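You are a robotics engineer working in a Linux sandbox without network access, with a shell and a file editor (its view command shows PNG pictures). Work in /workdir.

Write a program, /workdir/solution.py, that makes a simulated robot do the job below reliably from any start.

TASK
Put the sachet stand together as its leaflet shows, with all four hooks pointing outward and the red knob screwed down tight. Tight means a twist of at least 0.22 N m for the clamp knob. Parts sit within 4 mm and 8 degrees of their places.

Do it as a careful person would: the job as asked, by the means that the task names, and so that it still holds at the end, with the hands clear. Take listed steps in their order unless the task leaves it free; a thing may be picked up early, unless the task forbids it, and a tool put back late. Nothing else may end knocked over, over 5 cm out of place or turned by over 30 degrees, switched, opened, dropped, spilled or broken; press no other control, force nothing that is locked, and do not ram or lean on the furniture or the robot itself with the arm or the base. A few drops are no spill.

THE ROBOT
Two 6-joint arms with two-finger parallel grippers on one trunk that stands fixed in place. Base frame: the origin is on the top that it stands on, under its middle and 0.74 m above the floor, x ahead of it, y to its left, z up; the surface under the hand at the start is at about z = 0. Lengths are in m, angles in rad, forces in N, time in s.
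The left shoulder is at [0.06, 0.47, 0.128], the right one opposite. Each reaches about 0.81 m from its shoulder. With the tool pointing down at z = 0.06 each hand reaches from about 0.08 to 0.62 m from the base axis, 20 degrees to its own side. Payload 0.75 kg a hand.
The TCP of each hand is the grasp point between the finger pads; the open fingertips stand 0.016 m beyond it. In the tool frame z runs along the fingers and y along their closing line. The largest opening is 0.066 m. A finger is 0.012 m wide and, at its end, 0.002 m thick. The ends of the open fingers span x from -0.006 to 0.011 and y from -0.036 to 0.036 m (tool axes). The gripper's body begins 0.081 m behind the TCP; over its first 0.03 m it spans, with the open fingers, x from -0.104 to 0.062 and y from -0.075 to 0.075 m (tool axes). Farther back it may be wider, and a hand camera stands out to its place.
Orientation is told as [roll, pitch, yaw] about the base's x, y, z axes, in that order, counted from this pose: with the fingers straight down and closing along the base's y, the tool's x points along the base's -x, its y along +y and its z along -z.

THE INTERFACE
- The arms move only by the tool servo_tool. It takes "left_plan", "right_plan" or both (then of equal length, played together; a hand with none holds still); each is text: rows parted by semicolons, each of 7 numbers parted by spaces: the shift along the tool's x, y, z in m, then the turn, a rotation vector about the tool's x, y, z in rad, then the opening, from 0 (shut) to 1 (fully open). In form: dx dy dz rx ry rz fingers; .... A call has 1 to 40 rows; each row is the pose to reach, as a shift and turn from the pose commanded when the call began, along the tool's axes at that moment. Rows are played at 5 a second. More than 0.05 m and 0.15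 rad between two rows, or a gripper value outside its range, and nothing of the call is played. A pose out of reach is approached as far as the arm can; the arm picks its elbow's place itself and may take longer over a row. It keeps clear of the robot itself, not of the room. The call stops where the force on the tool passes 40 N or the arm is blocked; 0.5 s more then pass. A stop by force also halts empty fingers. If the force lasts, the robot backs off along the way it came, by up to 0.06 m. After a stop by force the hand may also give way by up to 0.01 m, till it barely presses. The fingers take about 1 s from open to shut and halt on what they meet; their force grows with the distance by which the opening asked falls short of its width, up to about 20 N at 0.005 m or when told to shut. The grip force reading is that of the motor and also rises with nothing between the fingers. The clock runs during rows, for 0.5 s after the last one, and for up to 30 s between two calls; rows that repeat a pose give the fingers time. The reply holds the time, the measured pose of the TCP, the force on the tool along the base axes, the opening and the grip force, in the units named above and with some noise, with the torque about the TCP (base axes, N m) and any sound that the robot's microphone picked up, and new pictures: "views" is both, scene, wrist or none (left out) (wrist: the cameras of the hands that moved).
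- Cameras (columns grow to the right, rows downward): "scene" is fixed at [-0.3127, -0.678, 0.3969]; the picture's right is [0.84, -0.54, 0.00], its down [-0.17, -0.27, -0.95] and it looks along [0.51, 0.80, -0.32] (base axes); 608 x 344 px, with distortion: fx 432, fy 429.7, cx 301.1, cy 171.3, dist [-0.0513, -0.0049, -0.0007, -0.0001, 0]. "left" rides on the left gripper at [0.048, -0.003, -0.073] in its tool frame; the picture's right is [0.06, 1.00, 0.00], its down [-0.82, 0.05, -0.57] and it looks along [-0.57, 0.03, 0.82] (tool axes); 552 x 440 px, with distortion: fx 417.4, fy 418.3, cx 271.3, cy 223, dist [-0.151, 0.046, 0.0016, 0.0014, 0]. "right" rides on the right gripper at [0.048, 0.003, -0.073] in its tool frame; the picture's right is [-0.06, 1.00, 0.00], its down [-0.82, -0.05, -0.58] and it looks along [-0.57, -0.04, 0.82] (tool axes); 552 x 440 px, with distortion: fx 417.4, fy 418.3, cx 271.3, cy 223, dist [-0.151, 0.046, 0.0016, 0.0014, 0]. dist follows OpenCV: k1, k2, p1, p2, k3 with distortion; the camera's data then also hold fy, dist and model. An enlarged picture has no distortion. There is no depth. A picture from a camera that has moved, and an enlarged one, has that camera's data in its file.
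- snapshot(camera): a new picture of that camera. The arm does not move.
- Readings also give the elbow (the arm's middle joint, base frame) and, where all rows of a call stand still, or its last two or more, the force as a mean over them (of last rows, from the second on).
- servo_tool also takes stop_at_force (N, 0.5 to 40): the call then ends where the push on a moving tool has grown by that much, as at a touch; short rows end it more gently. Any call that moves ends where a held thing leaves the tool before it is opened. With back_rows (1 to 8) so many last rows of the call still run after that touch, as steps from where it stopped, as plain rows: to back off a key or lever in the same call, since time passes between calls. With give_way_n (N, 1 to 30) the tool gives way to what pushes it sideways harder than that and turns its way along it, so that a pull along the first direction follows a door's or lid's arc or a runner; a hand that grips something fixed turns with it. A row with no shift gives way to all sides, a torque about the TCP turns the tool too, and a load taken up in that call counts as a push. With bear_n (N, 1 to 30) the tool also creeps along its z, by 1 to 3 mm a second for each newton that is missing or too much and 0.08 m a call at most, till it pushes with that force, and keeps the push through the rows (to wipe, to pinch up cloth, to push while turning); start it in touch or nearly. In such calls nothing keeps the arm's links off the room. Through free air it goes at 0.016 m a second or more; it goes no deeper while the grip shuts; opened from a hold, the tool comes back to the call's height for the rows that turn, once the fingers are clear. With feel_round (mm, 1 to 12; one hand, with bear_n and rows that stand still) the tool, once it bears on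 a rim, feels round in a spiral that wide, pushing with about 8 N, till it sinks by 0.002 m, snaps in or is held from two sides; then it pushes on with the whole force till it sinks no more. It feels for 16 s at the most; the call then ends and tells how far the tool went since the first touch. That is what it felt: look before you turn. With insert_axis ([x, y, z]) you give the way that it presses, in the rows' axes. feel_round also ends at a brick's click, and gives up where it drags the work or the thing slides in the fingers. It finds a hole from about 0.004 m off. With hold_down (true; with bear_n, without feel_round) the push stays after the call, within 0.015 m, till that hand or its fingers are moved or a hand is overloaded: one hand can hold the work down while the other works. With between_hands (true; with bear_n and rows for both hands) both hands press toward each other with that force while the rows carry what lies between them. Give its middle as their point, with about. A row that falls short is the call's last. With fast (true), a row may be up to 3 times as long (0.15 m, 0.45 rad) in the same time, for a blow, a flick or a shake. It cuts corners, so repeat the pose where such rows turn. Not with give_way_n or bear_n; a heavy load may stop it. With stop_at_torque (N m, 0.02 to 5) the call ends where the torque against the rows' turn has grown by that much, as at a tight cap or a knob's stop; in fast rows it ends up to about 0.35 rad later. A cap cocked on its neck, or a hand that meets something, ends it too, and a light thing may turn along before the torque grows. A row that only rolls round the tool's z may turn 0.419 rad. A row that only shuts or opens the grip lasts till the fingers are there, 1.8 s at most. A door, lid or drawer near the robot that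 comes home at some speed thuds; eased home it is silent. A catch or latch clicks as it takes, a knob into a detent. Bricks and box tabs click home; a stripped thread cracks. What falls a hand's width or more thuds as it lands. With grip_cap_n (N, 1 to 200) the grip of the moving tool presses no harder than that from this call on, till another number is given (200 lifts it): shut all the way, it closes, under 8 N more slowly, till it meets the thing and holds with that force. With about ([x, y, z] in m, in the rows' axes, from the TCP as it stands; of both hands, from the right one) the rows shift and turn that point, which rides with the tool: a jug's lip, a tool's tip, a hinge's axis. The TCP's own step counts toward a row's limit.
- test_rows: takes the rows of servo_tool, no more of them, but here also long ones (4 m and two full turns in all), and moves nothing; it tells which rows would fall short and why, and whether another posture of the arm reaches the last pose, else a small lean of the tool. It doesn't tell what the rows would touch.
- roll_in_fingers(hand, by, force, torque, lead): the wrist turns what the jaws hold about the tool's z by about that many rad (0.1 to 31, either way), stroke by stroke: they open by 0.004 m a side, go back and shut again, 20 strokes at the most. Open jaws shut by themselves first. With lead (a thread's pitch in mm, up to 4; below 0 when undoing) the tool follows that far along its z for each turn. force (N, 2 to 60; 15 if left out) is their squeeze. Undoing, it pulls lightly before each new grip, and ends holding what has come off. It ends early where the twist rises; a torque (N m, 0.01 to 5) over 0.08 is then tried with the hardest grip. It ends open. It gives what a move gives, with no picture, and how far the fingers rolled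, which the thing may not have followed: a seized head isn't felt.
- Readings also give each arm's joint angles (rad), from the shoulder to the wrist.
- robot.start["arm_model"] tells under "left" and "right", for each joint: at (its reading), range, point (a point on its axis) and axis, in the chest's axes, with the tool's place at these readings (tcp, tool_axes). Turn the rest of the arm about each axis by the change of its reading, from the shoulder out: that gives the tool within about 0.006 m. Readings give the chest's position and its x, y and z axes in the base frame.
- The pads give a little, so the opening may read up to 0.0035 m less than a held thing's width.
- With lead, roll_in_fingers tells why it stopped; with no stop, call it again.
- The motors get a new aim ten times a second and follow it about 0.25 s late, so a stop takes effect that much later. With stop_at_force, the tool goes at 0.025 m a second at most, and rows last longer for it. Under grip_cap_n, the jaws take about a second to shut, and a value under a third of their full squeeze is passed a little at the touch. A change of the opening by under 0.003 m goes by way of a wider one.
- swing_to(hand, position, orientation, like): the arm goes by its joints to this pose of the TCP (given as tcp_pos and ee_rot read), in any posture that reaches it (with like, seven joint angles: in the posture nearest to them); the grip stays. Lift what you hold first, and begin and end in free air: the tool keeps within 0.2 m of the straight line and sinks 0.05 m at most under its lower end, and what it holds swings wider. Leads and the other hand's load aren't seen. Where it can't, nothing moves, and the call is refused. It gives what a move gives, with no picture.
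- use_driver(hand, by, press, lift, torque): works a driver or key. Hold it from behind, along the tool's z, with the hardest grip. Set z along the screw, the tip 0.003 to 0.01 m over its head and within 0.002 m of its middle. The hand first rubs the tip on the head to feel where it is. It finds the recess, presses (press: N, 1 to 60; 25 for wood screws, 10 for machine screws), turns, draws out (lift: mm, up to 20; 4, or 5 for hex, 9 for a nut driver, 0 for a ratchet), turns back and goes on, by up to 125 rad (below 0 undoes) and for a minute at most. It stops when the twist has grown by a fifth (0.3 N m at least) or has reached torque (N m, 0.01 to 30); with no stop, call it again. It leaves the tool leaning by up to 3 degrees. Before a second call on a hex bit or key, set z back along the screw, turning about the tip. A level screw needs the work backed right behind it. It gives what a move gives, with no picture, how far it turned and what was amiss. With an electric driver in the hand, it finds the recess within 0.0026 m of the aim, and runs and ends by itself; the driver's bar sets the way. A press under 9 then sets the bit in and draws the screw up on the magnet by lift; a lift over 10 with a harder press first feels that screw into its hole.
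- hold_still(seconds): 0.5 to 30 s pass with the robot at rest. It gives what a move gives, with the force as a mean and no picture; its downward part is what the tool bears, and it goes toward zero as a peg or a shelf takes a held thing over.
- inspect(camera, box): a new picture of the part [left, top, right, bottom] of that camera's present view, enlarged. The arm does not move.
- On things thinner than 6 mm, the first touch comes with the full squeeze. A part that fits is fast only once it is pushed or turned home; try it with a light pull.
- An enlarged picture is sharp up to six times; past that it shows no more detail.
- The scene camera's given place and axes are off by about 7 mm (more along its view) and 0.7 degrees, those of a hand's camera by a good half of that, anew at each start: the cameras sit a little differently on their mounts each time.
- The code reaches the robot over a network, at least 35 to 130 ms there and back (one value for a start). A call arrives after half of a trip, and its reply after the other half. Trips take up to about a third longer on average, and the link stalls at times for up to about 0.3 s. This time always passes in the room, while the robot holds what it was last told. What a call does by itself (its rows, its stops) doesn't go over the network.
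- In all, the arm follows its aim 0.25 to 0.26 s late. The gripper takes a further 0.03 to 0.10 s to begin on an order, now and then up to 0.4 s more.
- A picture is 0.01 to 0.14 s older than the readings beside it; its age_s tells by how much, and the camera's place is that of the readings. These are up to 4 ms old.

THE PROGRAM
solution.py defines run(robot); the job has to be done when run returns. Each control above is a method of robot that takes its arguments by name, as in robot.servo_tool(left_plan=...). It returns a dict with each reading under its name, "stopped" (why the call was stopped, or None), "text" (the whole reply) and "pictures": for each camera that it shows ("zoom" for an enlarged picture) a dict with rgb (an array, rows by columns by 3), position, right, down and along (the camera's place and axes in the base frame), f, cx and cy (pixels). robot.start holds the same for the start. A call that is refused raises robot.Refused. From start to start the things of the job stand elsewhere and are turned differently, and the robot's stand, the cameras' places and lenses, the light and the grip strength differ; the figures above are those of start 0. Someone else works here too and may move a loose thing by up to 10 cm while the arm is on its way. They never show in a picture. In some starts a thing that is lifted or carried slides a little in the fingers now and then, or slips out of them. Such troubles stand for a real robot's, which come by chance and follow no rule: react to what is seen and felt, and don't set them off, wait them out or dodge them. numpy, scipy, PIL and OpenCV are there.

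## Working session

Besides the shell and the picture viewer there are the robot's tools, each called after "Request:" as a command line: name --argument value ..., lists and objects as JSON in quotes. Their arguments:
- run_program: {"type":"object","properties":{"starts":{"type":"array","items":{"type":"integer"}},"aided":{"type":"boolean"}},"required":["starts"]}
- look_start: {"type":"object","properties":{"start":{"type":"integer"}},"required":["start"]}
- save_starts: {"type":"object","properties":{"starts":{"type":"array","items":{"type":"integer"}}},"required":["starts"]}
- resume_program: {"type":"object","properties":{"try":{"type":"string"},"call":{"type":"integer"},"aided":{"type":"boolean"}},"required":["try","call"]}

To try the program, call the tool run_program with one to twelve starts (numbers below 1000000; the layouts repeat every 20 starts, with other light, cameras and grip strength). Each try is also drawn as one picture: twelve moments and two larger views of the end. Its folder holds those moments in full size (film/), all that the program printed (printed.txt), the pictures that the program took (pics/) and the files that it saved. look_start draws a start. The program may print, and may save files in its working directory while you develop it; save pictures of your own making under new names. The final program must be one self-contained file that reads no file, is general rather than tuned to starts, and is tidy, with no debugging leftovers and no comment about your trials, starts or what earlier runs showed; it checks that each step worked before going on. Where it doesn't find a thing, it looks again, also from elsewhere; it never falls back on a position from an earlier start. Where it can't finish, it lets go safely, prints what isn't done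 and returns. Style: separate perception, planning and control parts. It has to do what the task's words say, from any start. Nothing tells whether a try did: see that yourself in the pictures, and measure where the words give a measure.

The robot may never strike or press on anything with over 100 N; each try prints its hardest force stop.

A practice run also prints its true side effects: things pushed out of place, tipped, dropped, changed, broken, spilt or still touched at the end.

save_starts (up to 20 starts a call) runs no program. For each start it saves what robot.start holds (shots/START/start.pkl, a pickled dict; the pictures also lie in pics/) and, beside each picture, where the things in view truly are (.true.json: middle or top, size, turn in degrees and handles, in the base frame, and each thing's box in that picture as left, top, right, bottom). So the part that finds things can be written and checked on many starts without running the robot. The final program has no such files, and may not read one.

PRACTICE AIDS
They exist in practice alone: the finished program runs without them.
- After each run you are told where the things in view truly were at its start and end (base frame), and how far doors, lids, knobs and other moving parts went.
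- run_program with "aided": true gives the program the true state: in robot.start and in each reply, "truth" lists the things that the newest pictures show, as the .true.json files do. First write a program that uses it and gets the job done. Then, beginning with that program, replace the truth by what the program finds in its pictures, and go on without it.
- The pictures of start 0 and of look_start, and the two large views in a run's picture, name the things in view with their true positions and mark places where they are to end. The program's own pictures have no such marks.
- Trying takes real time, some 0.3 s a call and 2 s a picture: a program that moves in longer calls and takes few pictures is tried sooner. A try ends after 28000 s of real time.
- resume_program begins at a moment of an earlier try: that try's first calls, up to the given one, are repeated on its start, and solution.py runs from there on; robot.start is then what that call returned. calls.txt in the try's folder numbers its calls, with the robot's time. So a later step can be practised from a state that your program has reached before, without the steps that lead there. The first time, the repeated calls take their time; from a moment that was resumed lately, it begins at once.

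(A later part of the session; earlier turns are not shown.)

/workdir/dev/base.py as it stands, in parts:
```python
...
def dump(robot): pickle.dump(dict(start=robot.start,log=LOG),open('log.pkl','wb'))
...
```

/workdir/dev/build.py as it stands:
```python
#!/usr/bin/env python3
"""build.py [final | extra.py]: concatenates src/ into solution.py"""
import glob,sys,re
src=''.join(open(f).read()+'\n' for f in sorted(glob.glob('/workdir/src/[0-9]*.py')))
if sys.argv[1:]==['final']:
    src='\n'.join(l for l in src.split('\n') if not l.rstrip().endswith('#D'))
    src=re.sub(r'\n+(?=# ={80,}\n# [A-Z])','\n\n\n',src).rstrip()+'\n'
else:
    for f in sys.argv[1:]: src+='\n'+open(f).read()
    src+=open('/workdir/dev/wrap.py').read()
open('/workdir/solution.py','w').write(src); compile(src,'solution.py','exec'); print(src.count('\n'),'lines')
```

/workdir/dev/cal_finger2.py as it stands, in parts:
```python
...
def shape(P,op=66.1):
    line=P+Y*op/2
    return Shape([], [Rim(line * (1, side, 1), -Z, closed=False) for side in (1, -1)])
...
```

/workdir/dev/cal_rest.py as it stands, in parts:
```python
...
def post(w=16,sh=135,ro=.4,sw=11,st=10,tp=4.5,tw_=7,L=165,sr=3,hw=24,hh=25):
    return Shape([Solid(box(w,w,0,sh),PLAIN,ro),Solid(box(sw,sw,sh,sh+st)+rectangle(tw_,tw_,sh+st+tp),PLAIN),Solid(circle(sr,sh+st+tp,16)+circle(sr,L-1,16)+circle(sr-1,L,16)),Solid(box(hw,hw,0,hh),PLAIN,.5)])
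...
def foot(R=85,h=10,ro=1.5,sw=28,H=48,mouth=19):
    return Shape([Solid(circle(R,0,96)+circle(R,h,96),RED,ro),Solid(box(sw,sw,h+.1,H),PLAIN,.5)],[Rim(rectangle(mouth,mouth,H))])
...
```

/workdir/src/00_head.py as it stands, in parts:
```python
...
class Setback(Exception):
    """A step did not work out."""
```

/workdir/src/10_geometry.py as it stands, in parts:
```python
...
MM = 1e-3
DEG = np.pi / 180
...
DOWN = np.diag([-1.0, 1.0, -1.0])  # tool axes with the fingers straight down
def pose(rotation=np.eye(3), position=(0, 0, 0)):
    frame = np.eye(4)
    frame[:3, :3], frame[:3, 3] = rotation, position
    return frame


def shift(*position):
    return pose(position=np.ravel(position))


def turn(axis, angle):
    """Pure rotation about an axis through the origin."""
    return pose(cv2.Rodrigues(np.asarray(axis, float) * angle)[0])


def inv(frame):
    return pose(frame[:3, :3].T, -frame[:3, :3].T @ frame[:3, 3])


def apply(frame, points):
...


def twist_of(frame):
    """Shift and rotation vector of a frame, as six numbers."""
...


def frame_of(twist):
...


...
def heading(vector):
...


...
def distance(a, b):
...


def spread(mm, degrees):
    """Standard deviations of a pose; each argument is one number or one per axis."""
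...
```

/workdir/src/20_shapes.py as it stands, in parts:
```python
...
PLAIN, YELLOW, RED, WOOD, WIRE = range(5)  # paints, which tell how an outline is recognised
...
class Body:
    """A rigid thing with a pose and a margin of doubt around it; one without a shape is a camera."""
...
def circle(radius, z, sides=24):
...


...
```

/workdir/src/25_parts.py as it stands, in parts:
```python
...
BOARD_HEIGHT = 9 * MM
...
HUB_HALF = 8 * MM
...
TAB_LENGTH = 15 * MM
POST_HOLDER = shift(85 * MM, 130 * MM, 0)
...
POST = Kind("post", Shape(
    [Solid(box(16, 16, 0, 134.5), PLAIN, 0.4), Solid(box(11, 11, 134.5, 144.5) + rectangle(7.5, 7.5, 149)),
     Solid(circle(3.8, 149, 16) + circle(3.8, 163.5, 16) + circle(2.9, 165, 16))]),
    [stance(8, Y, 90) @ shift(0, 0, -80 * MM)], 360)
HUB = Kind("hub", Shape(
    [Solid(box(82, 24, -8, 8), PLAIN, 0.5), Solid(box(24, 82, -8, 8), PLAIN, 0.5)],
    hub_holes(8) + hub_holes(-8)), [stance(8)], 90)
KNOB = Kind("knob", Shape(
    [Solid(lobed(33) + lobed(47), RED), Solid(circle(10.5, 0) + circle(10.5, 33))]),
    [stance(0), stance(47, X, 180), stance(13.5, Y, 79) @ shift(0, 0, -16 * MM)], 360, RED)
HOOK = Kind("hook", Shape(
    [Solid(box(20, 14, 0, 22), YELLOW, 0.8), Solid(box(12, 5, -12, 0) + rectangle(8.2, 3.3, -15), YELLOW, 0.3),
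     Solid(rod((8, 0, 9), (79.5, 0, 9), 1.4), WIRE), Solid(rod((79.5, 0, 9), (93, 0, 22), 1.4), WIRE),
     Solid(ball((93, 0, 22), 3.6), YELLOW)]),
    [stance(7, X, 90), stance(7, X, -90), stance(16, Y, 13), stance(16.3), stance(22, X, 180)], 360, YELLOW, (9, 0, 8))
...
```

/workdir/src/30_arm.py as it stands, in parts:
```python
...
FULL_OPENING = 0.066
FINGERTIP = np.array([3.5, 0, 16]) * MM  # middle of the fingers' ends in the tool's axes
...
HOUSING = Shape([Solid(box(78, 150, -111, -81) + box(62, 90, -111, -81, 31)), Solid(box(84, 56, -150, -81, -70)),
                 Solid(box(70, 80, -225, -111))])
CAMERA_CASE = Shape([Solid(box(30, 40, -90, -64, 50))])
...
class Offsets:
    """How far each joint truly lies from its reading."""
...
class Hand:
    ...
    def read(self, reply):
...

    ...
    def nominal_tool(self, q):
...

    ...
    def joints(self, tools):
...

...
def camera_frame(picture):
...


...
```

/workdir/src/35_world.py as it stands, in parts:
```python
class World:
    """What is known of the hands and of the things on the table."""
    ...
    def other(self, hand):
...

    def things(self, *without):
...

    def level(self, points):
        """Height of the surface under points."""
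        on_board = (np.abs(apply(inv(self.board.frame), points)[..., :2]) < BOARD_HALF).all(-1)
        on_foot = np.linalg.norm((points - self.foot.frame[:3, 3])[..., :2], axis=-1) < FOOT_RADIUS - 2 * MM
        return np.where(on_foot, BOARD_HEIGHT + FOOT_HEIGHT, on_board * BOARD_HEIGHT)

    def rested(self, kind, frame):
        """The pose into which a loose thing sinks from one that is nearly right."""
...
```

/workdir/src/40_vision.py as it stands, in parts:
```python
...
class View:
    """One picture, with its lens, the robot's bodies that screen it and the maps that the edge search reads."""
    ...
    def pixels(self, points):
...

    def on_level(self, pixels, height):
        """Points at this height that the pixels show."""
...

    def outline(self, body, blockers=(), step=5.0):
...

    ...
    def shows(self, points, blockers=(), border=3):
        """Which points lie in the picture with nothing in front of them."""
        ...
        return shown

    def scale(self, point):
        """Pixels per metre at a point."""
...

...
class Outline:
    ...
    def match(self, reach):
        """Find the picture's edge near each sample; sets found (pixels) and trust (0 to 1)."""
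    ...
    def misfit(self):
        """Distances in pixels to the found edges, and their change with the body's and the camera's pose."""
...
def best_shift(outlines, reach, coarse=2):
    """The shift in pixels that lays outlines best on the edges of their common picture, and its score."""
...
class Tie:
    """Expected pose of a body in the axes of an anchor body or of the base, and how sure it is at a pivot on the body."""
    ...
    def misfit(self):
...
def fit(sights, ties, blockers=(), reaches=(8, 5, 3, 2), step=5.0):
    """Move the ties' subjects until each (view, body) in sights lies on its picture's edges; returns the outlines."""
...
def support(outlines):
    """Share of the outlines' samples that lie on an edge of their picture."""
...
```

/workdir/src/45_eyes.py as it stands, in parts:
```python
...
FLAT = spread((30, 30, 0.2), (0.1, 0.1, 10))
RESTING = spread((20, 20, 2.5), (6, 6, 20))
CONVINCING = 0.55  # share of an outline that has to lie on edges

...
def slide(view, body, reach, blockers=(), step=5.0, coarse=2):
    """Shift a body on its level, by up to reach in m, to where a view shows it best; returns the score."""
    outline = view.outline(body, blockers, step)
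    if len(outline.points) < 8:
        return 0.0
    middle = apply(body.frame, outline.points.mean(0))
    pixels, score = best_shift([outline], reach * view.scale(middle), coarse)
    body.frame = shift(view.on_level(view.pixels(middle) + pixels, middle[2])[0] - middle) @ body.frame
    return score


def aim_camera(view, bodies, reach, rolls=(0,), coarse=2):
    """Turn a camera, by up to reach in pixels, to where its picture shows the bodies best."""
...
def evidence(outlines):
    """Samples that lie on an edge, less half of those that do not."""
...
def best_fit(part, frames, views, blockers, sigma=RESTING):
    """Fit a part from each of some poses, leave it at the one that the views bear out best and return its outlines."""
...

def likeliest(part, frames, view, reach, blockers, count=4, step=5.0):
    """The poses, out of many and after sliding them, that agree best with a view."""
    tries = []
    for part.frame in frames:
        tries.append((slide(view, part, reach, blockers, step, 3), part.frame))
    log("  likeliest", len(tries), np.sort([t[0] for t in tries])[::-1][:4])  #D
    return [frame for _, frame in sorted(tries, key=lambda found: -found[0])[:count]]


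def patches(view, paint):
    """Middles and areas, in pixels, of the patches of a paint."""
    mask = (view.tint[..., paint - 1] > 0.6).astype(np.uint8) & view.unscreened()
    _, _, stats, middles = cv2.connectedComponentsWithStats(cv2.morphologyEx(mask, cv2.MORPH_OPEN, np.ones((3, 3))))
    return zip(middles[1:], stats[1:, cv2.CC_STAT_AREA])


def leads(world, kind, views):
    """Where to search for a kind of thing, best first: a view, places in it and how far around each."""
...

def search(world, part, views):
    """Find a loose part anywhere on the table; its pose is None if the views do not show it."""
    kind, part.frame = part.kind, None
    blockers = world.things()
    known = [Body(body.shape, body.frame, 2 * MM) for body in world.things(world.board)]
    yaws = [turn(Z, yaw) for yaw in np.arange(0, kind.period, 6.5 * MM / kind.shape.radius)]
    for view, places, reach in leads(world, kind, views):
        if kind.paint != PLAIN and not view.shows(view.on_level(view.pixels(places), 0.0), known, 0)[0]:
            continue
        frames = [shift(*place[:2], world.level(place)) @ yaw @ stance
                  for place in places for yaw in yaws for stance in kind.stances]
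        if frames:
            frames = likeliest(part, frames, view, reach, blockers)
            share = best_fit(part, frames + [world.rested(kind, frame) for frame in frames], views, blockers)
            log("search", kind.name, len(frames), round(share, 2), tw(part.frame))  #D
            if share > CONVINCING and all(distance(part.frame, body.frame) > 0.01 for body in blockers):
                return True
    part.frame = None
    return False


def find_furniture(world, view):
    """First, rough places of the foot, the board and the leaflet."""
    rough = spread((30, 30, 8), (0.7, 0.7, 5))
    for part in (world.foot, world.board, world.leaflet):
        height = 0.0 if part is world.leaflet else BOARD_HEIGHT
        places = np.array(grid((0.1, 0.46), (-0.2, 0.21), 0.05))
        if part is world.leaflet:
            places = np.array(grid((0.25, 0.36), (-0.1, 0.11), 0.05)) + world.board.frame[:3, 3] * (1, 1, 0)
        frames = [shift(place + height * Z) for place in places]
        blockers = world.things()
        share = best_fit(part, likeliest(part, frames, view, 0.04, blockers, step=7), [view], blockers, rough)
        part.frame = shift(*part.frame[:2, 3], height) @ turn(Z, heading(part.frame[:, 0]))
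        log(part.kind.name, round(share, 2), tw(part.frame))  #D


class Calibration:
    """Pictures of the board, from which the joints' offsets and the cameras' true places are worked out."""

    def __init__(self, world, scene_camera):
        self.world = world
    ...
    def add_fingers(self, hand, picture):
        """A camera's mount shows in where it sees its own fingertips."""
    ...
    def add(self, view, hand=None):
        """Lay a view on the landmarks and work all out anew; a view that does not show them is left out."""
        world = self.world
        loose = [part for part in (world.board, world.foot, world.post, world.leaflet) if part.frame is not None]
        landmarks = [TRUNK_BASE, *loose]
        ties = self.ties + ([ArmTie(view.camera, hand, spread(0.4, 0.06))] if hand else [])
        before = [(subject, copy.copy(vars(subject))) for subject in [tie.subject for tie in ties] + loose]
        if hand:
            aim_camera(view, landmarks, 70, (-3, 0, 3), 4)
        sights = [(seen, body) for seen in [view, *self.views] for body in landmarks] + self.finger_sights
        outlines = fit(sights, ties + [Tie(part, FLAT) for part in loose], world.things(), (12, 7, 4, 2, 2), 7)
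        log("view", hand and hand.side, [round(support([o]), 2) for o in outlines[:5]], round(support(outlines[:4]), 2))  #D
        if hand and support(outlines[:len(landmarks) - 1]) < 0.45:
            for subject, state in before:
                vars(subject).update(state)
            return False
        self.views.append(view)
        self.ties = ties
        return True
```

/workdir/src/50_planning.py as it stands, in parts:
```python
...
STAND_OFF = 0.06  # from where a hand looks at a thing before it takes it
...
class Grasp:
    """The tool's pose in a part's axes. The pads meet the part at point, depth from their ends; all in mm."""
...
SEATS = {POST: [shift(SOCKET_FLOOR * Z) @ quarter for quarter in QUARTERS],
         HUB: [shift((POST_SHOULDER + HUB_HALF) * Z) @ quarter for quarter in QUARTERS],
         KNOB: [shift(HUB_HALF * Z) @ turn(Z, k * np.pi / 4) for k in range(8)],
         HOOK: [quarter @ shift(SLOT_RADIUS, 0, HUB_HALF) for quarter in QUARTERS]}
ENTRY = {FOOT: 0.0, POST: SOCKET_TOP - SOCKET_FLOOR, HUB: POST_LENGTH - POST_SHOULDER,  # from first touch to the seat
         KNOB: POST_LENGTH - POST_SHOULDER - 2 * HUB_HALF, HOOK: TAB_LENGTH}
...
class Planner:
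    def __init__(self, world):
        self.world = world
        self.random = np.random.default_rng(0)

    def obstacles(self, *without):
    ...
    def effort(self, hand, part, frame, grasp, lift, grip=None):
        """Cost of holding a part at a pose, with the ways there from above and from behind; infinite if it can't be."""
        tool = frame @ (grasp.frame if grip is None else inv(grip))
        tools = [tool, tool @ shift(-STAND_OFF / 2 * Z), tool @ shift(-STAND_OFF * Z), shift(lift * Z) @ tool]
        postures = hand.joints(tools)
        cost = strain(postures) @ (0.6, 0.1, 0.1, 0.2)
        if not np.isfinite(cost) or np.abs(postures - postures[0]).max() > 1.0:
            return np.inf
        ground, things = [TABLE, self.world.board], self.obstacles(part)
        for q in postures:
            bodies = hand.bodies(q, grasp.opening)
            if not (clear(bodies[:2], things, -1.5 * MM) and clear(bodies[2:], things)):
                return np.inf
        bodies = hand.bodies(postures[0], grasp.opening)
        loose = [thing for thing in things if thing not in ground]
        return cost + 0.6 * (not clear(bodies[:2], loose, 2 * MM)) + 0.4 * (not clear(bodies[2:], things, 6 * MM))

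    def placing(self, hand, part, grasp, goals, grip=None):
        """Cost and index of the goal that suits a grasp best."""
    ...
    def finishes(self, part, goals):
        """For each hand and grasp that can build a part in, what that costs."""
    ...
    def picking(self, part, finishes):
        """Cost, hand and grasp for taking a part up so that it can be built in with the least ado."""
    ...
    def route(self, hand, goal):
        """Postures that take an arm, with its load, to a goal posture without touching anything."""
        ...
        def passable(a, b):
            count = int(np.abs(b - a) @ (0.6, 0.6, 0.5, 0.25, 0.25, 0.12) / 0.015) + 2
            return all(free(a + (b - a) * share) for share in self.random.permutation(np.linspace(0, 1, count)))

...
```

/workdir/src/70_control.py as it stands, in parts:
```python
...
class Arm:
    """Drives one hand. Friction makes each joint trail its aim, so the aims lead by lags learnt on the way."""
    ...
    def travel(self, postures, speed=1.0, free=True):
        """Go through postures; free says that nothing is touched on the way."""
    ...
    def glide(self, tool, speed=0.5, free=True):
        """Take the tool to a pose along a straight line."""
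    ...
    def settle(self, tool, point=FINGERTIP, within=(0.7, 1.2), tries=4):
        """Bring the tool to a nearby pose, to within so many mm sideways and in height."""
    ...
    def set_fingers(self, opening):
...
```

```bash
cd /workdir; python3 - <<'E'
p='src/45_eyes.py'; s=open(p).read()
a=s.index("def likeliest"); b=s.index("def patches")
s=s[:a]+'''def likeliest(part, frames, view, reach, blockers, count=4, step=5.0):
    """The poses, out of many and after sliding them, that agree best with a view."""
    tries = []
    for part.frame in frames:
        tries.append((slide(view, part, reach, blockers, step, 3), part.frame))
    return [frame for _, frame in sorted(tries, key=lambda found: -found[0])[:count]]


'''+s[b:]
s=s.replace('''middle[2])[0] - middle) @ body.frame
    return score
''','''middle[2])[0] - middle) @ body.frame
    return score * np.sqrt(len(outline.points))
''')
a=s.index("def search("); b=s.index("def find_furniture")
s=s[:a]+'''def search(world, part, views):
    """Find a loose part anywhere on the table; its pose is None if the views do not show it."""
    kind, part.frame = part.kind, None
    blockers = world.things()
    known = [Body(body.shape, body.frame, 2 * MM) for body in world.things(world.board)]
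    yaws = [turn(Z, yaw) for yaw in np.arange(0, kind.period, 6.5 * MM / kind.shape.radius)]
    best = CONVINCING, None
    for view, places, reach in leads(world, kind, views):
        if kind.paint != PLAIN and not view.shows(view.on_level(view.pixels(places), 0.0), known, 0)[0]:
            continue
        frames = [shift(*place[:2], world.level(place)) @ yaw @ stance
                  for place in places for yaw in yaws for stance in kind.stances]
        frames = likeliest(part, frames, view, reach, blockers, 3)
        frames += likeliest(part, [world.rested(kind, frame) for frame in frames], view, 0.015, blockers)
        share = best_fit(part, frames, views, blockers)
        if share > 0.35:
            share = best_fit(part, [part.frame, world.rested(kind, part.frame)], views, blockers)
        log("search", kind.name, round(share, 2), tw(part.frame))  #D
        if share > best[0] and all(distance(part.frame, body.frame) > 0.01 for body in blockers):
            best = share, part.frame
        part.frame = None
        if best[0] > 0.72:
            break
    part.frame = best[1]
    return part.frame is not None


def refit(ties, views, blockers, tries=10):
    """Fit the ties' subjects, which move along with the first, from several nearby poses; returns the outlines."""
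    bodies, lead, found = [tie.subject for tie in ties], ties[0], []
    start = [body.frame for body in bodies]
    for k in range(tries):
        change = np.linalg.solve(lead.axes, RANDOM.normal(0, lead.sigma)) * (k > 1)
        for body, frame in zip(bodies, start):
            body.frame = start[0] @ frame_of(change) @ inv(start[0]) @ frame
        if k:
            outlines = [views[0].outline(body, blockers) for body in bodies]
            nearest = max(outlines, key=lambda outline: len(outline.points)).body
            across = np.r_[best_shift(outlines, 36)[0], 0] / views[0].scale(nearest.centre)
            for body in bodies:
                body.frame = shift(views[0].camera.frame[:3, :3] @ across) @ body.frame
        outlines = fit(list(itertools.product(views, bodies)), ties, blockers, (10, 6, 3, 2))
        found.append((evidence(outlines), outlines, [body.frame for body in bodies]))
        _, outlines, frames = max(found, key=lambda result: result[0])
        for body, frame in zip(bodies, frames):
            body.frame = frame
        if k and support(outlines) > 0.75:
            break
    return outlines


'''+s[b:]
s=s.replace("CONVINCING =","RANDOM = np.random.default_rng(0)\nCONVINCING =")
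s=s.replace('''outlines = fit(sights, ties + [Tie(part, FLAT) for part in loose], world.things(), (12, 7, 4, 2, 2), 7)''',
'''standing = [Tie(part, FLAT) for part in loose] + [Tie(world.post, spread(0.7, 3), world.board, POST_HOLDER)]
        outlines = fit(sights, ties + standing, world.things(), (12, 7, 4, 2, 2), 7)''')
s=s.replace("loose = [part for part in (world.board, world.foot, world.post, world.leaflet) if part.frame is not None]","loose = [world.board, world.foot, world.post, world.leaflet]")
s=s.replace("support(outlines[:len(landmarks) - 1])","support(outlines[:len(landmarks)])")
s=s.replace('''        log(part.kind.name, round(share, 2), tw(part.frame))  #D
''','''        log(part.kind.name, round(share, 2), tw(part.frame))  #D
    world.post.frame = world.board.frame @ POST_HOLDER
''')
s+='''

IN_HAND = spread((2.5, 0.7, 2.5), (3, 5, 2))
SHIFTED = spread((4, 4, 1.5), (3, 3, 6))
PLAY = {POST: spread((0.3, 0.3, 0.6), (1, 1, 2)), HUB: spread(0.4, (1, 1, 3)), KNOB: spread((0.5, 0.5, 2), (1, 1, 90)),
        HOOK: spread(0.4, (2, 2, 3))}


class Eyes:
    """Takes pictures and brings the world up to date with them."""

    def __init__(self, robot, world):
        self.robot, self.world = robot, world
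        self.lenses = robot.start["pictures"]
        self.scene_camera = Body(None, camera_frame(self.lenses["scene"]))

    def steady(self):
        reply = self.robot.hold_still(seconds=0.5)
        for hand in self.world.hands:
            hand.read(reply)

    def view(self, hand=None, around=None, radius=0.075):
        """A new view from a hand, else from the scene camera; enlarged around a point, or None if that is out of sight."""
        name = hand.side if hand else "scene"
        camera = Body(None, hand.tool @ hand.mount.frame if hand else self.scene_camera.frame)
        screens = [body for other in self.world.hands if other is not hand for body in other.bodies()]
        riders = [body for body in hand.bodies() if body.shape not in (HOUSING, CAMERA_CASE)] if hand else []
        if around is None:
            return View(self.robot.snapshot(camera=name)["pictures"][name], camera, screens, riders)
        wide = View(self.lenses[name], camera, screens, riders)
        if not wide.shows(around + 0.4 * radius * np.r_[np.eye(3), -np.eye(3)], self.world.things()[:2], 8).any():
            return None
        half = radius * wide.scale(around) * wide.size / wide.size[1]
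        middle = np.clip(wide.pixels(around)[0], half, wide.size - half)
        picture = self.robot.inspect(camera=name, box=np.r_[middle - half, middle + half].astype(int).tolist())["pictures"]["zoom"]
        nominal = hand.nominal_tool(hand.q) @ hand.nominal_mount if hand else camera_frame(self.lenses[name])
        camera.frame = camera.frame @ pose(nominal[:3, :3].T @ camera_frame(picture)[:3, :3])
        return View(picture, camera, screens, riders)

    def side_views(self, hand, point):
        """Enlarged views of a point from the other hand and from the scene camera."""
        views = [self.view(self.world.other(hand), point), self.view(None, point)]
        return [view for view in views if view]

    def stand_ties(self):
        foot, *others = self.world.stand()
        upright = shift(*foot.frame[:2, 3], BOARD_HEIGHT) @ turn(Z, heading(foot.frame[:, 0]))
        return [Tie(foot, spread((4, 4, 1.2), (0.5, 0.5, 5)), frame=upright),
                *(Tie(part, PLAY[part.kind], part.parent, part.seat) for part in others)]

    def grip_tie(self, hand, sigma=IN_HAND):
        pads = apply(inv(hand.grip), FINGERTIP - 4 * MM * Z)
        return Tie(hand.load, sigma, Body(None, hand.tool), hand.grip, pads)

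    def follow_part(self, part, views):
        """Correct the pose of a loose part that should be about where it was; tells whether it is."""
        before = part.frame
        outlines = refit([Tie(part, SHIFTED)], views, self.world.things())
        log("follow", part.kind.name, round(support(outlines), 2), tw(inv(before) @ part.frame))  #D
        shot(views, [part], self.world.things(), "follow")  #D
        if support(outlines) < CONVINCING:
            part.frame = before
        return support(outlines) >= CONVINCING

    def follow_load(self, hand, views, sigma=IN_HAND):
        """Measure how a hand holds its load; tells whether the views show it there."""
        outlines = refit([self.grip_tie(hand, sigma)], views, self.world.things(), 16)
        log("load", hand.load.kind.name, round(support(outlines), 2), int(sum(o.weight.sum() for o in outlines)), tw(inv(hand.tool) @ hand.load.frame @ inv(hand.grip)))  #D
        shot(views, [hand.load], self.world.things(), "load")  #D
        if support(outlines) >= CONVINCING:
            hand.grip = inv(hand.tool) @ hand.load.frame
        hand.load.frame = hand.tool @ hand.grip
        return support(outlines) >= CONVINCING

    def fit_together(self, ties, main, others):
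        """Fit the ties' subjects in one view that sets the axes and in others whose cameras may be a little off."""
        bodies, blockers = [tie.subject for tie in ties], self.world.things()
        views, camera_ties = [main], []
        for view in others:
            tie = Tie(view.camera, spread(2, 0.25))
            aim_camera(view, bodies, 0.008 * view.scale(bodies[-1].centre))
            share = support(fit([(view, body) for body in bodies], [tie], blockers))
            log("   side view", round(share, 2), tw(inv(tie.frame) @ view.camera.frame))  #D
            if share > 0.35:
                views.append(view)
                camera_ties.append(tie)
        outlines = fit(list(itertools.product(views, bodies)), ties + camera_ties, blockers, (8, 5, 3, 2, 2), 4)
        shot([main, *others], bodies, blockers, "together")  #D
        return {body: support([outline for outline in outlines if outline.body is body]) for body in bodies}

    def line_up(self, hand, point):
        """Measure a hand's load and the stand against each other; tells whether the load was seen."""
        self.steady()
        main, others = self.view(hand), self.side_views(hand, point)
        ties = self.stand_ties()
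        before = self.world.foot.frame  #D
        share = support(refit(ties, [main], self.world.things(), 4))
        log("stand", round(share, 2), tw(inv(before) @ self.world.foot.frame))  #D
        self.follow_load(hand, [main])
        shares = self.fit_together([*ties, self.grip_tie(hand)], main, others)
        log("line up", {body.kind.name: round(float(v), 2) for body, v in shares.items()}, tw(inv(hand.tool) @ hand.load.frame @ inv(hand.grip)))  #D
        hand.grip = inv(hand.tool) @ hand.load.frame
        return shares[hand.load] > 0.4
'''
open(p,'w').write(s)
p='src/35_world.py'; s=open(p).read()
s=s.replace("    def level(",'''    def stand(self):
        """The foot and what has been built onto it, each part after its parent."""
        return [self.foot] + [part for part in self.parts if part.parent]

    def level(''')
open(p,'w').write(s)
p='src/50_planning.py'; s=open(p).read()
s=s.replace('''        for q in postures:
            bodies = hand.bodies(q, grasp.opening)
''','''        for k, q in enumerate(postures):
            bodies = hand.bodies(q, FULL_OPENING if k == 2 else grasp.opening)
''')
s=s.replace("        self.random = np.random.default_rng(0)\n","").replace("self.random.","RANDOM.")
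open(p,'w').write(s)
E
cat > src/80_task.py <<'E'
# ======================================================================================
# The job
# ======================================================================================

# Poses of the left hand, mirrored for the right: place, the camera's heading, the tool's lean and where it leans to.
WATCH_POSE = ((0.24, 0.34, 0.29), -88, 26, -88)
SURVEY_POSES = [((0.22, 0.33, 0.3), -70, 0, 0), ((0.33, 0.16, 0.29), 70, 28, -50), ((0.27, 0.14, 0.28), -70, 14, -30),
                ((0.2, 0.16, 0.28), -115, 15, -150), ((0.27, 0.3, 0.29), 175, 8, 60), WATCH_POSE]
LEADING_POINT = {POST: 0 * Z, HUB: -HUB_HALF * Z, KNOB: 0 * Z, HOOK: -TAB_LENGTH * Z}


def viewpoint(hand, place, yaw, lean, towards):
    mirror = np.sign(hand.shoulder[1])
    axis = np.cross(turn(Z, mirror * towards * DEG)[:3, 0], Z)
    return shift(np.multiply(place, (1, mirror, 1))) @ turn(axis, lean * DEG) @ turn(Z, mirror * yaw * DEG) @ pose(DOWN)


class Job:
    def __init__(self, robot):
        self.world = World(robot.start)
        self.eyes = Eyes(robot, self.world)
        self.planner = Planner(self.world)
        self.arms = {hand: Arm(robot, hand, self.world.hands) for hand in self.world.hands}

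    # ---- moving about

    def move(self, hand, tool):
        self.arms[hand].travel(self.planner.route(hand, hand.joints(tool)), 0.6 if hand.load else 1.0)

    def park(self, hand):
        tool = viewpoint(hand, *WATCH_POSE)
        if distance(hand.tool, tool) > 0.03:
            self.move(hand, tool)
        if not hand.load and self.arms[hand].opening < FULL_OPENING:
            self.arms[hand].set_fingers(FULL_OPENING)

    def tour(self):
        """Go to each of the survey poses and yield the hand and its view."""
        for hand in self.world.hands:
            for place in SURVEY_POSES:
                self.move(hand, viewpoint(hand, *place))
                self.eyes.steady()
                yield hand, self.eyes.view(hand)

    def survey(self):
        world, eyes = self.world, self.eyes
        calibration = Calibration(world, eyes.scene_camera)
        for hand in world.hands:
            calibration.add_fingers(hand, eyes.lenses[hand.side])
            self.move(hand, viewpoint(hand, *SURVEY_POSES[0]))
        view = eyes.view()
        view.camera = eyes.scene_camera
        find_furniture(world, view)
        calibration.add(view)
        for hand, view in self.tour():
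            calibration.add(view, hand)
        log("offsets", [(hand.offsets.angles / DEG).round(1) for hand in world.hands])  #D
        for part in (*world.hooks, world.knob, world.hub):
            search(world, part, calibration.views)
        shot(calibration.views, world.things(), world.things(), "survey")  #D

    # ---- taking and letting go

    def close_in(self, hand, part, grasp):
        """From the stand-off, put the fingers around a part and shut them."""
        arm, tool = self.arms[hand], part.frame @ grasp.frame
        arm.set_fingers(grasp.opening)
        arm.glide(tool @ shift(-0.018 * Z))
        arm.settle(tool @ shift(-0.018 * Z), within=(1.5, 3), tries=2)
        arm.glide(tool, 0.25)
        arm.settle(tool, within=(1.0, 1.0), tries=3)
        arm.set_fingers(0)
        log("closed", hand.side, round(hand.opening * 1e3, 1), round(grasp.width * 1e3, 1))  #D
        if not -5 * MM < hand.opening - grasp.width < 4 * MM:
            self.let_go(hand, grasp)
            raise Setback(f"the fingers missed the {part.kind.name}")
        offset = twist_of(inv(hand.tool) @ part.frame @ grasp.frame) * (1, 0, 1, 0, 1, 0)
        return frame_of(offset) @ inv(grasp.frame)

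    def let_go(self, hand, grasp):
        arm = self.arms[hand]
        hand.load = None
        arm.set_fingers(grasp.opening)
        arm.glide(hand.tool @ shift(-STAND_OFF * Z), 0.35)

    def check_load(self, hand):
        self.eyes.steady()
        if not self.eyes.follow_load(hand, [self.eyes.view(hand)]):
            raise Setback(f"the {hand.load.kind.name} is not seen in the hand")

    def reach_for(self, hand, part, grasp):
        """Go to the stand-off of a grasp and return the view from there."""
        self.park(self.world.other(hand))
        self.move(hand, part.frame @ grasp.frame @ shift(-STAND_OFF * Z))
        self.arms[hand].set_fingers(FULL_OPENING)
        return self.eyes.view(hand)

    def pick(self, hand, part, grasp):
        view = self.reach_for(hand, part, grasp)
        if not self.eyes.follow_part(part, [view]):
            search(self.world, part, [view])
            raise Setback(f"the {part.kind.name} is not where it was")
        grip = self.close_in(hand, part, grasp)
        hand.load, hand.grasp, hand.grip = part, grasp, grip
        self.arms[hand].glide(shift(0.035 * Z) @ hand.tool, 0.25, free=False)
        self.check_load(hand)

    # ---- building in

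    def insert(self, hand, parent, seat):
        arm, part = self.arms[hand], hand.load
        entry, tip = ENTRY[part.kind], LEADING_POINT[part.kind]

        def above(height):
            return shift(height * Z) @ parent.frame @ seat @ inv(hand.grip)

        def miss():
            return apply(inv(parent.frame @ seat) @ part.frame, tip) - tip

        self.move(hand, above(entry + 0.012))
        for look in range(4):
            if not self.eyes.line_up(hand, apply(part.frame, tip)):
                raise Setback(f"the {part.kind.name} is not seen in the hand")
            log("miss", (miss() * 1e3).round(1), tw(inv(parent.frame @ seat) @ part.frame))  #D
            if look and np.hypot(*miss()[:2]) < 0.9 * MM and miss()[2] < entry + 5 * MM:
                break
            arm.settle(above(entry + 2.5 * MM), apply(hand.grip, tip), (0.5, 1.2), 5)
        arm.glide(above(entry - 7 * MM), 0.08, free=False)
        log("entered", (miss() * 1e3).round(1))  #D
        arm.glide(above(-2 * MM), 0.15, free=False)
        log("down", (miss() * 1e3).round(1))  #D
        self.eyes.line_up(hand, apply(part.frame, tip))
        log("seen", (miss() * 1e3).round(1), tw(inv(parent.frame @ seat) @ part.frame))  #D
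E
cat > dev/wrap.py <<'E'

# ---- development wrapper (not part of the final program)
import pickle as _pickle, time as _time, traceback as _tb
np.set_printoptions(precision=3, suppress=True, linewidth=200, legacy="1.25")
_T = [0.0, 0, 0]
_LOG = open("log.txt", "w")
def log(*a): print("[%3d %5.1f]" % (_T[1], _T[0]), *a, flush=True, file=_LOG)
def tw(T): t = twist_of(T); return np.r_[t[:3] * 1e3, t[3:] / DEG].round(1)
def shot(views, bodies, blockers, label):
    ims = []
    for view in views:
        im = view.rgb.copy()
        for b in bodies:
            if b.frame is None: continue
            o = view.outline(b, blockers, 5).match(2)
            if not len(o.pixels): continue
            for p, t, e in zip(o.pixels, o.trust, np.abs(o.misfit()[0])):
                c = (0, 255, 0) if t > .5 and e < 1.2 else (0, 200, 255) if t > .3 and e < 2 else (255, 0, 255)
                cv2.circle(im, tuple((p * 8).astype(int)), 7, c, -1, cv2.LINE_AA, 3)
        im = cv2.resize(im, None, fx=440 / max(im.shape[0], 440), fy=440 / max(im.shape[0], 440), interpolation=cv2.INTER_AREA)[:, :608]
        ims.append(np.pad(im, ((0, 440 - im.shape[0]), (0, 0 if len(views) < 5 else 608 - im.shape[1]), (0, 0))))
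    if len(ims) > 4:
        ims += [ims[0] * 0] * (-len(ims) % 4); im = np.vstack([np.hstack(ims[k:k + 4]) for k in range(0, len(ims), 4)])
    else: im = np.hstack(ims)
    _T[2] += 1
    cv2.imwrite("s%03d_%02d_%s.jpg" % (_T[1], _T[2], label), im[..., ::-1], [1, 92])
class _Recorder:
    def __init__(s, robot, start):
        s._r = robot; s.start = start; s.Refused = robot.Refused; s.calls = [("start", {}, s.slim(start))]; s.last = start
    def slim(s, rep):
        rep = dict(rep)
        if rep.get("pictures"):
            rep["pictures"] = {k: {**p, "rgb": cv2.imencode(".png", p["rgb"], [16, 1])[1].tobytes()} for k, p in rep["pictures"].items()}
        return rep
    def __getattr__(s, name):
        def call(**kw):
            _T[1] += 1
            try: rep = getattr(s._r, name)(**kw)
            except s.Refused as e:
                s.calls.append((name, kw, str(e))); raise
            s.calls.append((name, kw, s.slim(rep))); _T[0] = rep.get("time_s", _T[0]); s.last = rep
            return rep
        return call
_SKIP = ("shape", "kind")
def _pack(job, v):
    w = job.world
    for k, p in enumerate(w.parts):
        if v is p: return ("part#", k)
    for k, h in enumerate(w.hands):
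        if v is h: return ("hand#", k)
    if isinstance(v, Grasp): return ("grasp#", vars(v))
    if isinstance(v, Offsets): return ("offsets#", v.angles)
    if isinstance(v, Body): return ("body#", v.frame)
    return v
def _unpack(job, v):
    if isinstance(v, tuple) and isinstance(v[0], str) and v[0].endswith("#"):
        if v[0] == "part#": return job.world.parts[v[1]]
        if v[0] == "hand#": return job.world.hands[v[1]]
        if v[0] == "body#": return Body(None, v[1])
        if v[0] == "offsets#": o = Offsets(); o.angles = v[1]; return o
        g = Grasp.__new__(Grasp); vars(g).update(v[1]); return g
    return v
def _objects(job): return [job, job.eyes, *job.world.parts, *job.world.hands, *job.arms.values()]
def checkpoint(job, name=""):
    state = [{k: _pack(job, v) for k, v in vars(o).items() if k not in ("shape", "kind", "robot", "world", "eyes", "planner", "arms", "hands", "lenses")} for o in _objects(job)]
    _pickle.dump((state, _T[1]), open("ck%03d.pkl" % _T[1], "wb")); log("CHECKPOINT", name)
def restore(job):
    if not globals().get("RESUME"): return False
    state, _T[1] = _pickle.load(open("/workdir/runs/%s/ck%03d.pkl" % RESUME, "rb"))
    for o, d in zip(_objects(job), state): vars(o).update({k: _unpack(job, v) for k, v in d.items()})
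    return True
_run = run
def run(robot):
    start = robot.start
    if globals().get("RESUME"):
        start = _pickle.load(open("/workdir/runs/%s/calls.pkl" % RESUME[0], "rb"))[0][2]
        start["pictures"] = {k: {**p, "rgb": cv2.imdecode(np.frombuffer(p["rgb"], np.uint8), 1)} for k, p in start["pictures"].items()}
    rec = _Recorder(robot, start); t = _time.process_time()
    try: _run(rec)
    except Exception:
        log(_tb.format_exc()); print(_tb.format_exc()[-300:])
    finally:
        log("cpu %.0f s, pictures %d" % (_time.process_time() - t, sum(len(c[2].get("pictures") or ()) for c in rec.calls if isinstance(c[2], dict))))
        _pickle.dump(rec.calls, open("calls.pkl", "wb"))
E
cat >> dev/lib.py <<'E'
def shot(*a): pass
def checkpoint(*a): pass
E
cat > tmp/exp.py <<'E'
def put(job,part,parent):
    P=job.planner; goals=[parent.frame@s for s in SEATS[part.kind]]
    c,(hand,grasp)=P.picking(part,P.finishes(part,goals)); log('plan',c,hand.side,tw(grasp.frame))
    job.pick(hand,part,grasp)
    c,k=P.placing(hand,part,grasp,goals,hand.grip); log('place',c,k)
    checkpoint(job,'holding')
    job.insert(hand,parent,SEATS[part.kind][k])
    return hand,grasp,SEATS[part.kind][k]
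def run(robot):
    job=Job(robot); w=job.world
    if not restore(job):
        job.survey(); checkpoint(job,'survey')
    for part,parent in((w.post,w.foot),(w.hub,w.post)):
        hand,grasp,seat=put(job,part,parent)
        job.let_go(hand,grasp); part.parent,part.seat=parent,seat
        job.arms[hand].set_fingers(FULL_OPENING)
        main=job.eyes.view(hand); ties=job.eyes.stand_ties(); ties[-1].sigma=spread(3,5)
        job.eyes.fit_together(ties,main,job.eyes.side_views(hand,part.centre)); log('after',tw(inv(parent.frame@seat)@part.frame),tw(part.frame))
        checkpoint(job,part.kind.name)
E
python3 dev/build.py tmp/exp.py
```

```text
1640 lines
```

Request:
run_program --starts '[4]' --aided true

```text
start 4: the program ran to its end; ended at 250 s after 123 calls; force stops 0; side effects: none; picture: runs/011_start4/film.png
truly, at the start (base frame, m): stand foot middle [0.264, -0.035, 0.033], turned -90.0 degrees; square post middle [0.394, 0.095, 0.092], turned -90.0 degrees; cross hub middle [0.182, 0.174, 0.017], turned -75.0 degrees; display hook middle [0.325, -0.151, 0.016], turned -163.0 degrees; display hook middle [0.084, -0.174, 0.007], turned 178.0 degrees; display hook middle [0.345, -0.279, 0.016], turned -167.0 degrees; display hook middle [0.375, -0.069, 0.016], turned -96.0 degrees; clamp knob middle [0.431, -0.134, 0.033], turned 74.0 degrees; stand kit board middle [0.309, -0.035, 0.017], turned -90.0 degrees; stand leaflet middle [0.575, -0.048, 0.133], turned -91.0 degrees; red dishcloth middle [0.398, -0.514, 0.019]; yellow duster middle [0.365, 0.435, 0.014]
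truly, at the end (base frame, m): stand foot middle [0.264, -0.035, 0.033], turned -90.0 degrees; square post middle [0.264, -0.035, 0.108], turned -180.0 degrees; cross hub middle [0.264, -0.035, 0.168], turned 91.0 degrees; display hook middle [0.325, -0.151, 0.016], turned -163.0 degrees; display hook middle [0.084, -0.174, 0.007], turned 178.0 degrees; display hook middle [0.345, -0.279, 0.016], turned -167.0 degrees; display hook middle [0.375, -0.069, 0.016], turned -96.0 degrees; clamp knob middle [0.431, -0.134, 0.033], turned 74.0 degrees; stand kit board middle [0.309, -0.035, 0.017], turned -90.0 degrees; stand leaflet middle [0.575, -0.048, 0.133], turned -91.0 degrees; red dishcloth middle [0.398, -0.514, 0.019]
```

```bash
cd /workdir; ls runs/011_start4 | tr '\n' ' '; tail -n +24 runs/011_start4/log.txt | cut -c1-170
```

```text
calls.pkl calls.txt ck041.pkl ck055.pkl ck088.pkl ck098.pkl ck123.pkl film film.png log.txt pics printed.txt s041_01_survey.jpg s044_02_follow.jpg s055_03_load.jpg s061_04_load.jpg s061_05_together.jpg s070_06_load.jpg s070_07_together.jpg s076_08_load.jpg s076_09_together.jpg s082_10_load.jpg s082_11_together.jpg s088_12_together.jpg s091_13_follow.jpg s098_14_load.jpg s104_15_load.jpg s104_16_together.jpg s111_17_load.jpg s111_18_together.jpg s117_19_load.jpg s117_20_together.jpg s123_21_together.jpg solution.py [ 41  90.3] search knob 0.94 [ 434.2 -133.2    6.4    0.6   -0.3 -106.4]
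[ 41  90.3] search hub 0.93 [184.5 174.6  17.7  -0.2   0.2  14.7]
[ 41  90.3] CHECKPOINT survey
[ 41  90.3] plan 0.61627007037823 left [ -6.    0.  122.3 177.3  -0.   31.3]
[ 44 125.0] follow post 0.81 [ 0.3  0.2  0.5  0.2 -0.5  0.4]
[ 48 130.2]    settled left [ 0.4  0.2  1.1 -7.5 -5.4  4.1]
[ 51 133.9]    settled left [ 0.  -0.4  0.1 -0.5 -3.  -5.5]
[ 52 135.3] closed left 15.1 16.0
[ 55 138.2] load post 0.67 139 [ 0.   0.  -0.1 -0.3 -0.1 -0.1]
[ 55 138.2] place 0.24241621806212976 3
[ 55 138.2] CHECKPOINT holding
[ 61 156.8] stand 0.9 [-0.6  0.5 -0.4 -0.3 -0.5  0. ]
[ 61 156.8] load post 0.73 139 [-0.3  0.   0.2  0.1 -0.  -0.1]
[ 61 156.8]    side view 0.89 [ 2.6 -2.8  0.5 -0.1 -0.1 -0.4]
[ 61 156.8]    side view 0.75 [ 0.1  0.6 -0.5  0.1 -0.1  0.1]
[ 61 156.8] line up {'foot': 0.82, 'post': 0.84} [ 0.3 -0.  -0.3  0.1 -0.1 -0.2]
[ 61 156.8] miss [ 0.2 -0.3 44.4] [ 0.2 -0.3 44.4 -0.3  1.  -0.8]
[ 66 164.8]    settled left [ -0.6  -0.3   0.7 -11.7  -2.1   0.9]
[ 70 165.9] stand 0.94 [-0.5 -0.1  0.3  0.2 -0.2 -0.1]
[ 70 165.9] load post 0.71 141 [-0.2 -0.1  0.4  0.2  0.1  0.3]
[ 70 165.9]    side view 0.82 [ 1.1 -2.1  0.6 -0.   0.  -0.2]
[ 70 165.9]    side view 0.66 [ 0.1  1.  -1.   0.1 -0.   0. ]
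[ 70 165.9] line up {'foot': 0.8, 'post': 0.8} [-0.1  0.1  0.1 -0.2 -0.  -0.2]
[ 70 165.9] miss [-0.1  1.  36.8] [-0.1  1.  36.8 -0.   0.6 -0.1]
[ 72 171.2]    settled left [-0.  -0.3 -0.2 -5.7 -7.1  0.7]
[ 76 172.3] stand 0.97 [ 0.  -0.1 -0.   0.2 -0.3 -0.8]
[ 76 172.3] load post 0.74 138 [-0.   0.  -0.1 -0.1 -0.1  0.1]
[ 76 172.3]    side view 0.86 [ 2.7 -2.3  0.4 -0.1 -0.1 -0.4]
[ 76 172.3]    side view 0.74 [ 0.2  0.4 -0.2  0.1 -0.   0.1]
[ 76 172.3] line up {'foot': 0.8, 'post': 0.84} [ 0.3 -0.  -0.4  0.2 -0.1 -0.3]
[ 76 172.3] miss [-0.2  0.  39.4] [-0.2  0.  39.4 -0.4  0.4  0.2]
[ 77 177.4] entered [ 0.2  0.3 30.2]
[ 78 180.3] down [5.  0.6 4.5]
[ 82 181.4] stand 0.97 [ 0.2  0.6  0.3  0.2 -0.2 -1.3]
[ 82 181.4] load post 0.4 128 [ 0.1 -0.2 -0.4 -0.1 -1.1  0.3]
[ 82 181.4]    side view 0.69 [ 0.7 -0.   2.1  0.1  0.  -0.2]
[ 82 181.4]    side view 0.51 [-0.3  1.4 -1.5  0.1 -0.1 -0.2]
[ 82 181.4] line up {'foot': 0.8, 'post': 0.64} [-0.4 -0.1 -0.9 -0.1 -2.1 -0.1]
[ 82 181.4] seen [-0.1  0.1  4.6] [-0.1  0.1  4.6  0.2  0.3 -0.4]
[ 88 190.7]    side view 0.85 [ 0.8 -1.4  1.4 -0.   0.1 -0.3]
[ 88 190.7]    side view 0.81 [ 0.2  0.8  1.1  0.  -0.   0.3]
[ 88 190.7] after [ 0.1 -0.1  3.5  0.1  0.4 -0.6] [265.5 -33.7  24.2   0.1   0.1 -89.3]
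[ 88 190.7] CHECKPOINT post
[ 88 190.7] plan 0.5777919948439492 left [  -0.   -36.7   11.4 -119.3 -119.3  -15.7]
[ 91 208.2] follow hub 0.83 [ 0.5  0.7 -0.1 -0.1 -1.2  0.2]
[ 93 211.5]    settled left [ 0.3 -0.1 -0.1  4.6  4.  -1.5]
[ 94 212.9]    settled left [ 0.7 -0.4  0.5  2.2 -0.2  7.4]
[ 95 214.1] closed left 23.1 24.0
[ 98 217.2] load hub 0.9 227 [0.1 0.2 0.9 0.6 0.6 0.5]
[ 98 217.2] place 0.26108146689434714 3
[ 98 217.2] CHECKPOINT holding
[104 229.9] stand 0.89 [ 0.5 -0.3  0.1  0.3 -0.1 -0.1]
[104 229.9] load hub 0.89 227 [-0.1 -0.   0.  -0.2  0.   0. ]
[104 229.9]    side view 0.72 [ 1.9 -0.4  0.1  0.2 -0.1 -0.4]
[104 229.9]    side view 0.73 [-0.   0.8 -0.6  0.  -0.  -0. ]
[104 229.9] line up {'foot': 0.91, 'post': 0.76, 'hub': 0.93} [ 0.1 -0.  -0.1 -0.1 -0.3 -0. ]
[104 229.9] miss [-2.6 -0.1 45.2] [-2.6 -0.1 45.2 -0.2 -0.3 -0.1]
[107 234.9]    settled left [  0.3  -0.1   0.3 -11.6  -2.1   0.4]
[111 236.0] stand 0.89 [ 0.1  0.2 -1.   0.   0.3 -0. ]
[111 236.0] load hub 0.9 227 [-0.   0.   0.1  0.1  0.3  0. ]
[111 236.0]    side view 0.86 [ 2.5 -0.1  0.6  0.2 -0.2 -0.4]
[111 236.0]    side view 0.82 [ 0.3  0.9 -0.6  0.  -0.1  0. ]
[111 236.0] line up {'foot': 0.91, 'post': 0.78, 'hub': 0.94} [ 0.1 -0.  -0.1 -0.1 -0.3 -0.1]
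[111 236.0] miss [ 0.4  0.4 33.1] [ 0.4  0.6 33.1 -0.8 -0.   0.1]
[112 239.7] entered [-0.9  0.2 23.3]
[113 241.5] down [-0.9  0.7  3.9]
[117 242.6] stand 0.76 [ 0.3  0.3 -0.8  0.1  0.2 -0. ]
[117 242.6] load hub 0.89 226 [-0.1 -0.   0.2  0.   0.3  0. ]
[117 242.6]    side view 0.9 [ 2.5 -1.9  2.1 -0.  -0.2 -0.3]
[117 242.6]    side view 0.92 [-0.2  1.  -0.8  0.  -0.  -0.1]
[117 242.6] line up {'foot': 0.96, 'post': 0.88, 'hub': 0.93} [ 0.1  0.  -0.2  0.  -0.3 -0. ]
[117 242.6] seen [-0.3 -0.2  5.2] [-0.3 -0.4  5.2  1.2  0.3  0.7]
[123 249.8]    side view 0.85 [ 1.4 -1.4  1.2  0.1  0.  -0.2]
[123 249.8]    side view 0.82 [-0.2  1.  -1.   0.   0.  -0. ]
[123 249.8] after [-0.4  0.5  4.4 -0.2 -0.   0.3] [ 265.9  -34.4  168.1   -0.     0.5 -178.9]
[123 249.8] CHECKPOINT hub
[123 249.8] cpu 116 s, pictures 47
```

```bash
cd /workdir; python3 - <<'E'
from PIL import Image
fs=['s076_09_together.jpg','s111_18_together.jpg']
ims=[Image.open('runs/011_start4/'+f) for f in fs]
W=Image.new('RGB',(max(i.width for i in ims),sum(i.height for i in ims)));y=0
for i in ims: W.paste(i,(0,y)); y+=i.height
W.save('tmp/a.png')
E
cat > dev/stack.py <<'E'
#!/usr/bin/env python3
"""stack.py run pattern... [scale=] -> tmp/a.png"""
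import sys,glob
from PIL import Image
args=sys.argv[2:]; sc=1
if args[-1].startswith('x'): sc=float(args.pop()[1:])
fs=[f for p in args for f in sorted(glob.glob(f'/workdir/runs/{sys.argv[1]}*/s{p}*.jpg'))]
ims=[Image.open(f) for f in fs]; print([f.split('/')[-1] for f in fs])
x=y=h=0; pos=[]
for i in ims:
    if x and x+i.width>1800: x=0;y+=h;h=0
    pos.append((x,y)); x+=i.width; h=max(h,i.height)
W=Image.new('RGB',(max(p[0]+i.width for p,i in zip(pos,ims)),y+h))
for p,i in zip(pos,ims): W.paste(i,p)
W.resize((int(W.width*sc),int(W.height*sc)),Image.LANCZOS).save('/workdir/tmp/a.png')
E
```

```text
(no output)
```

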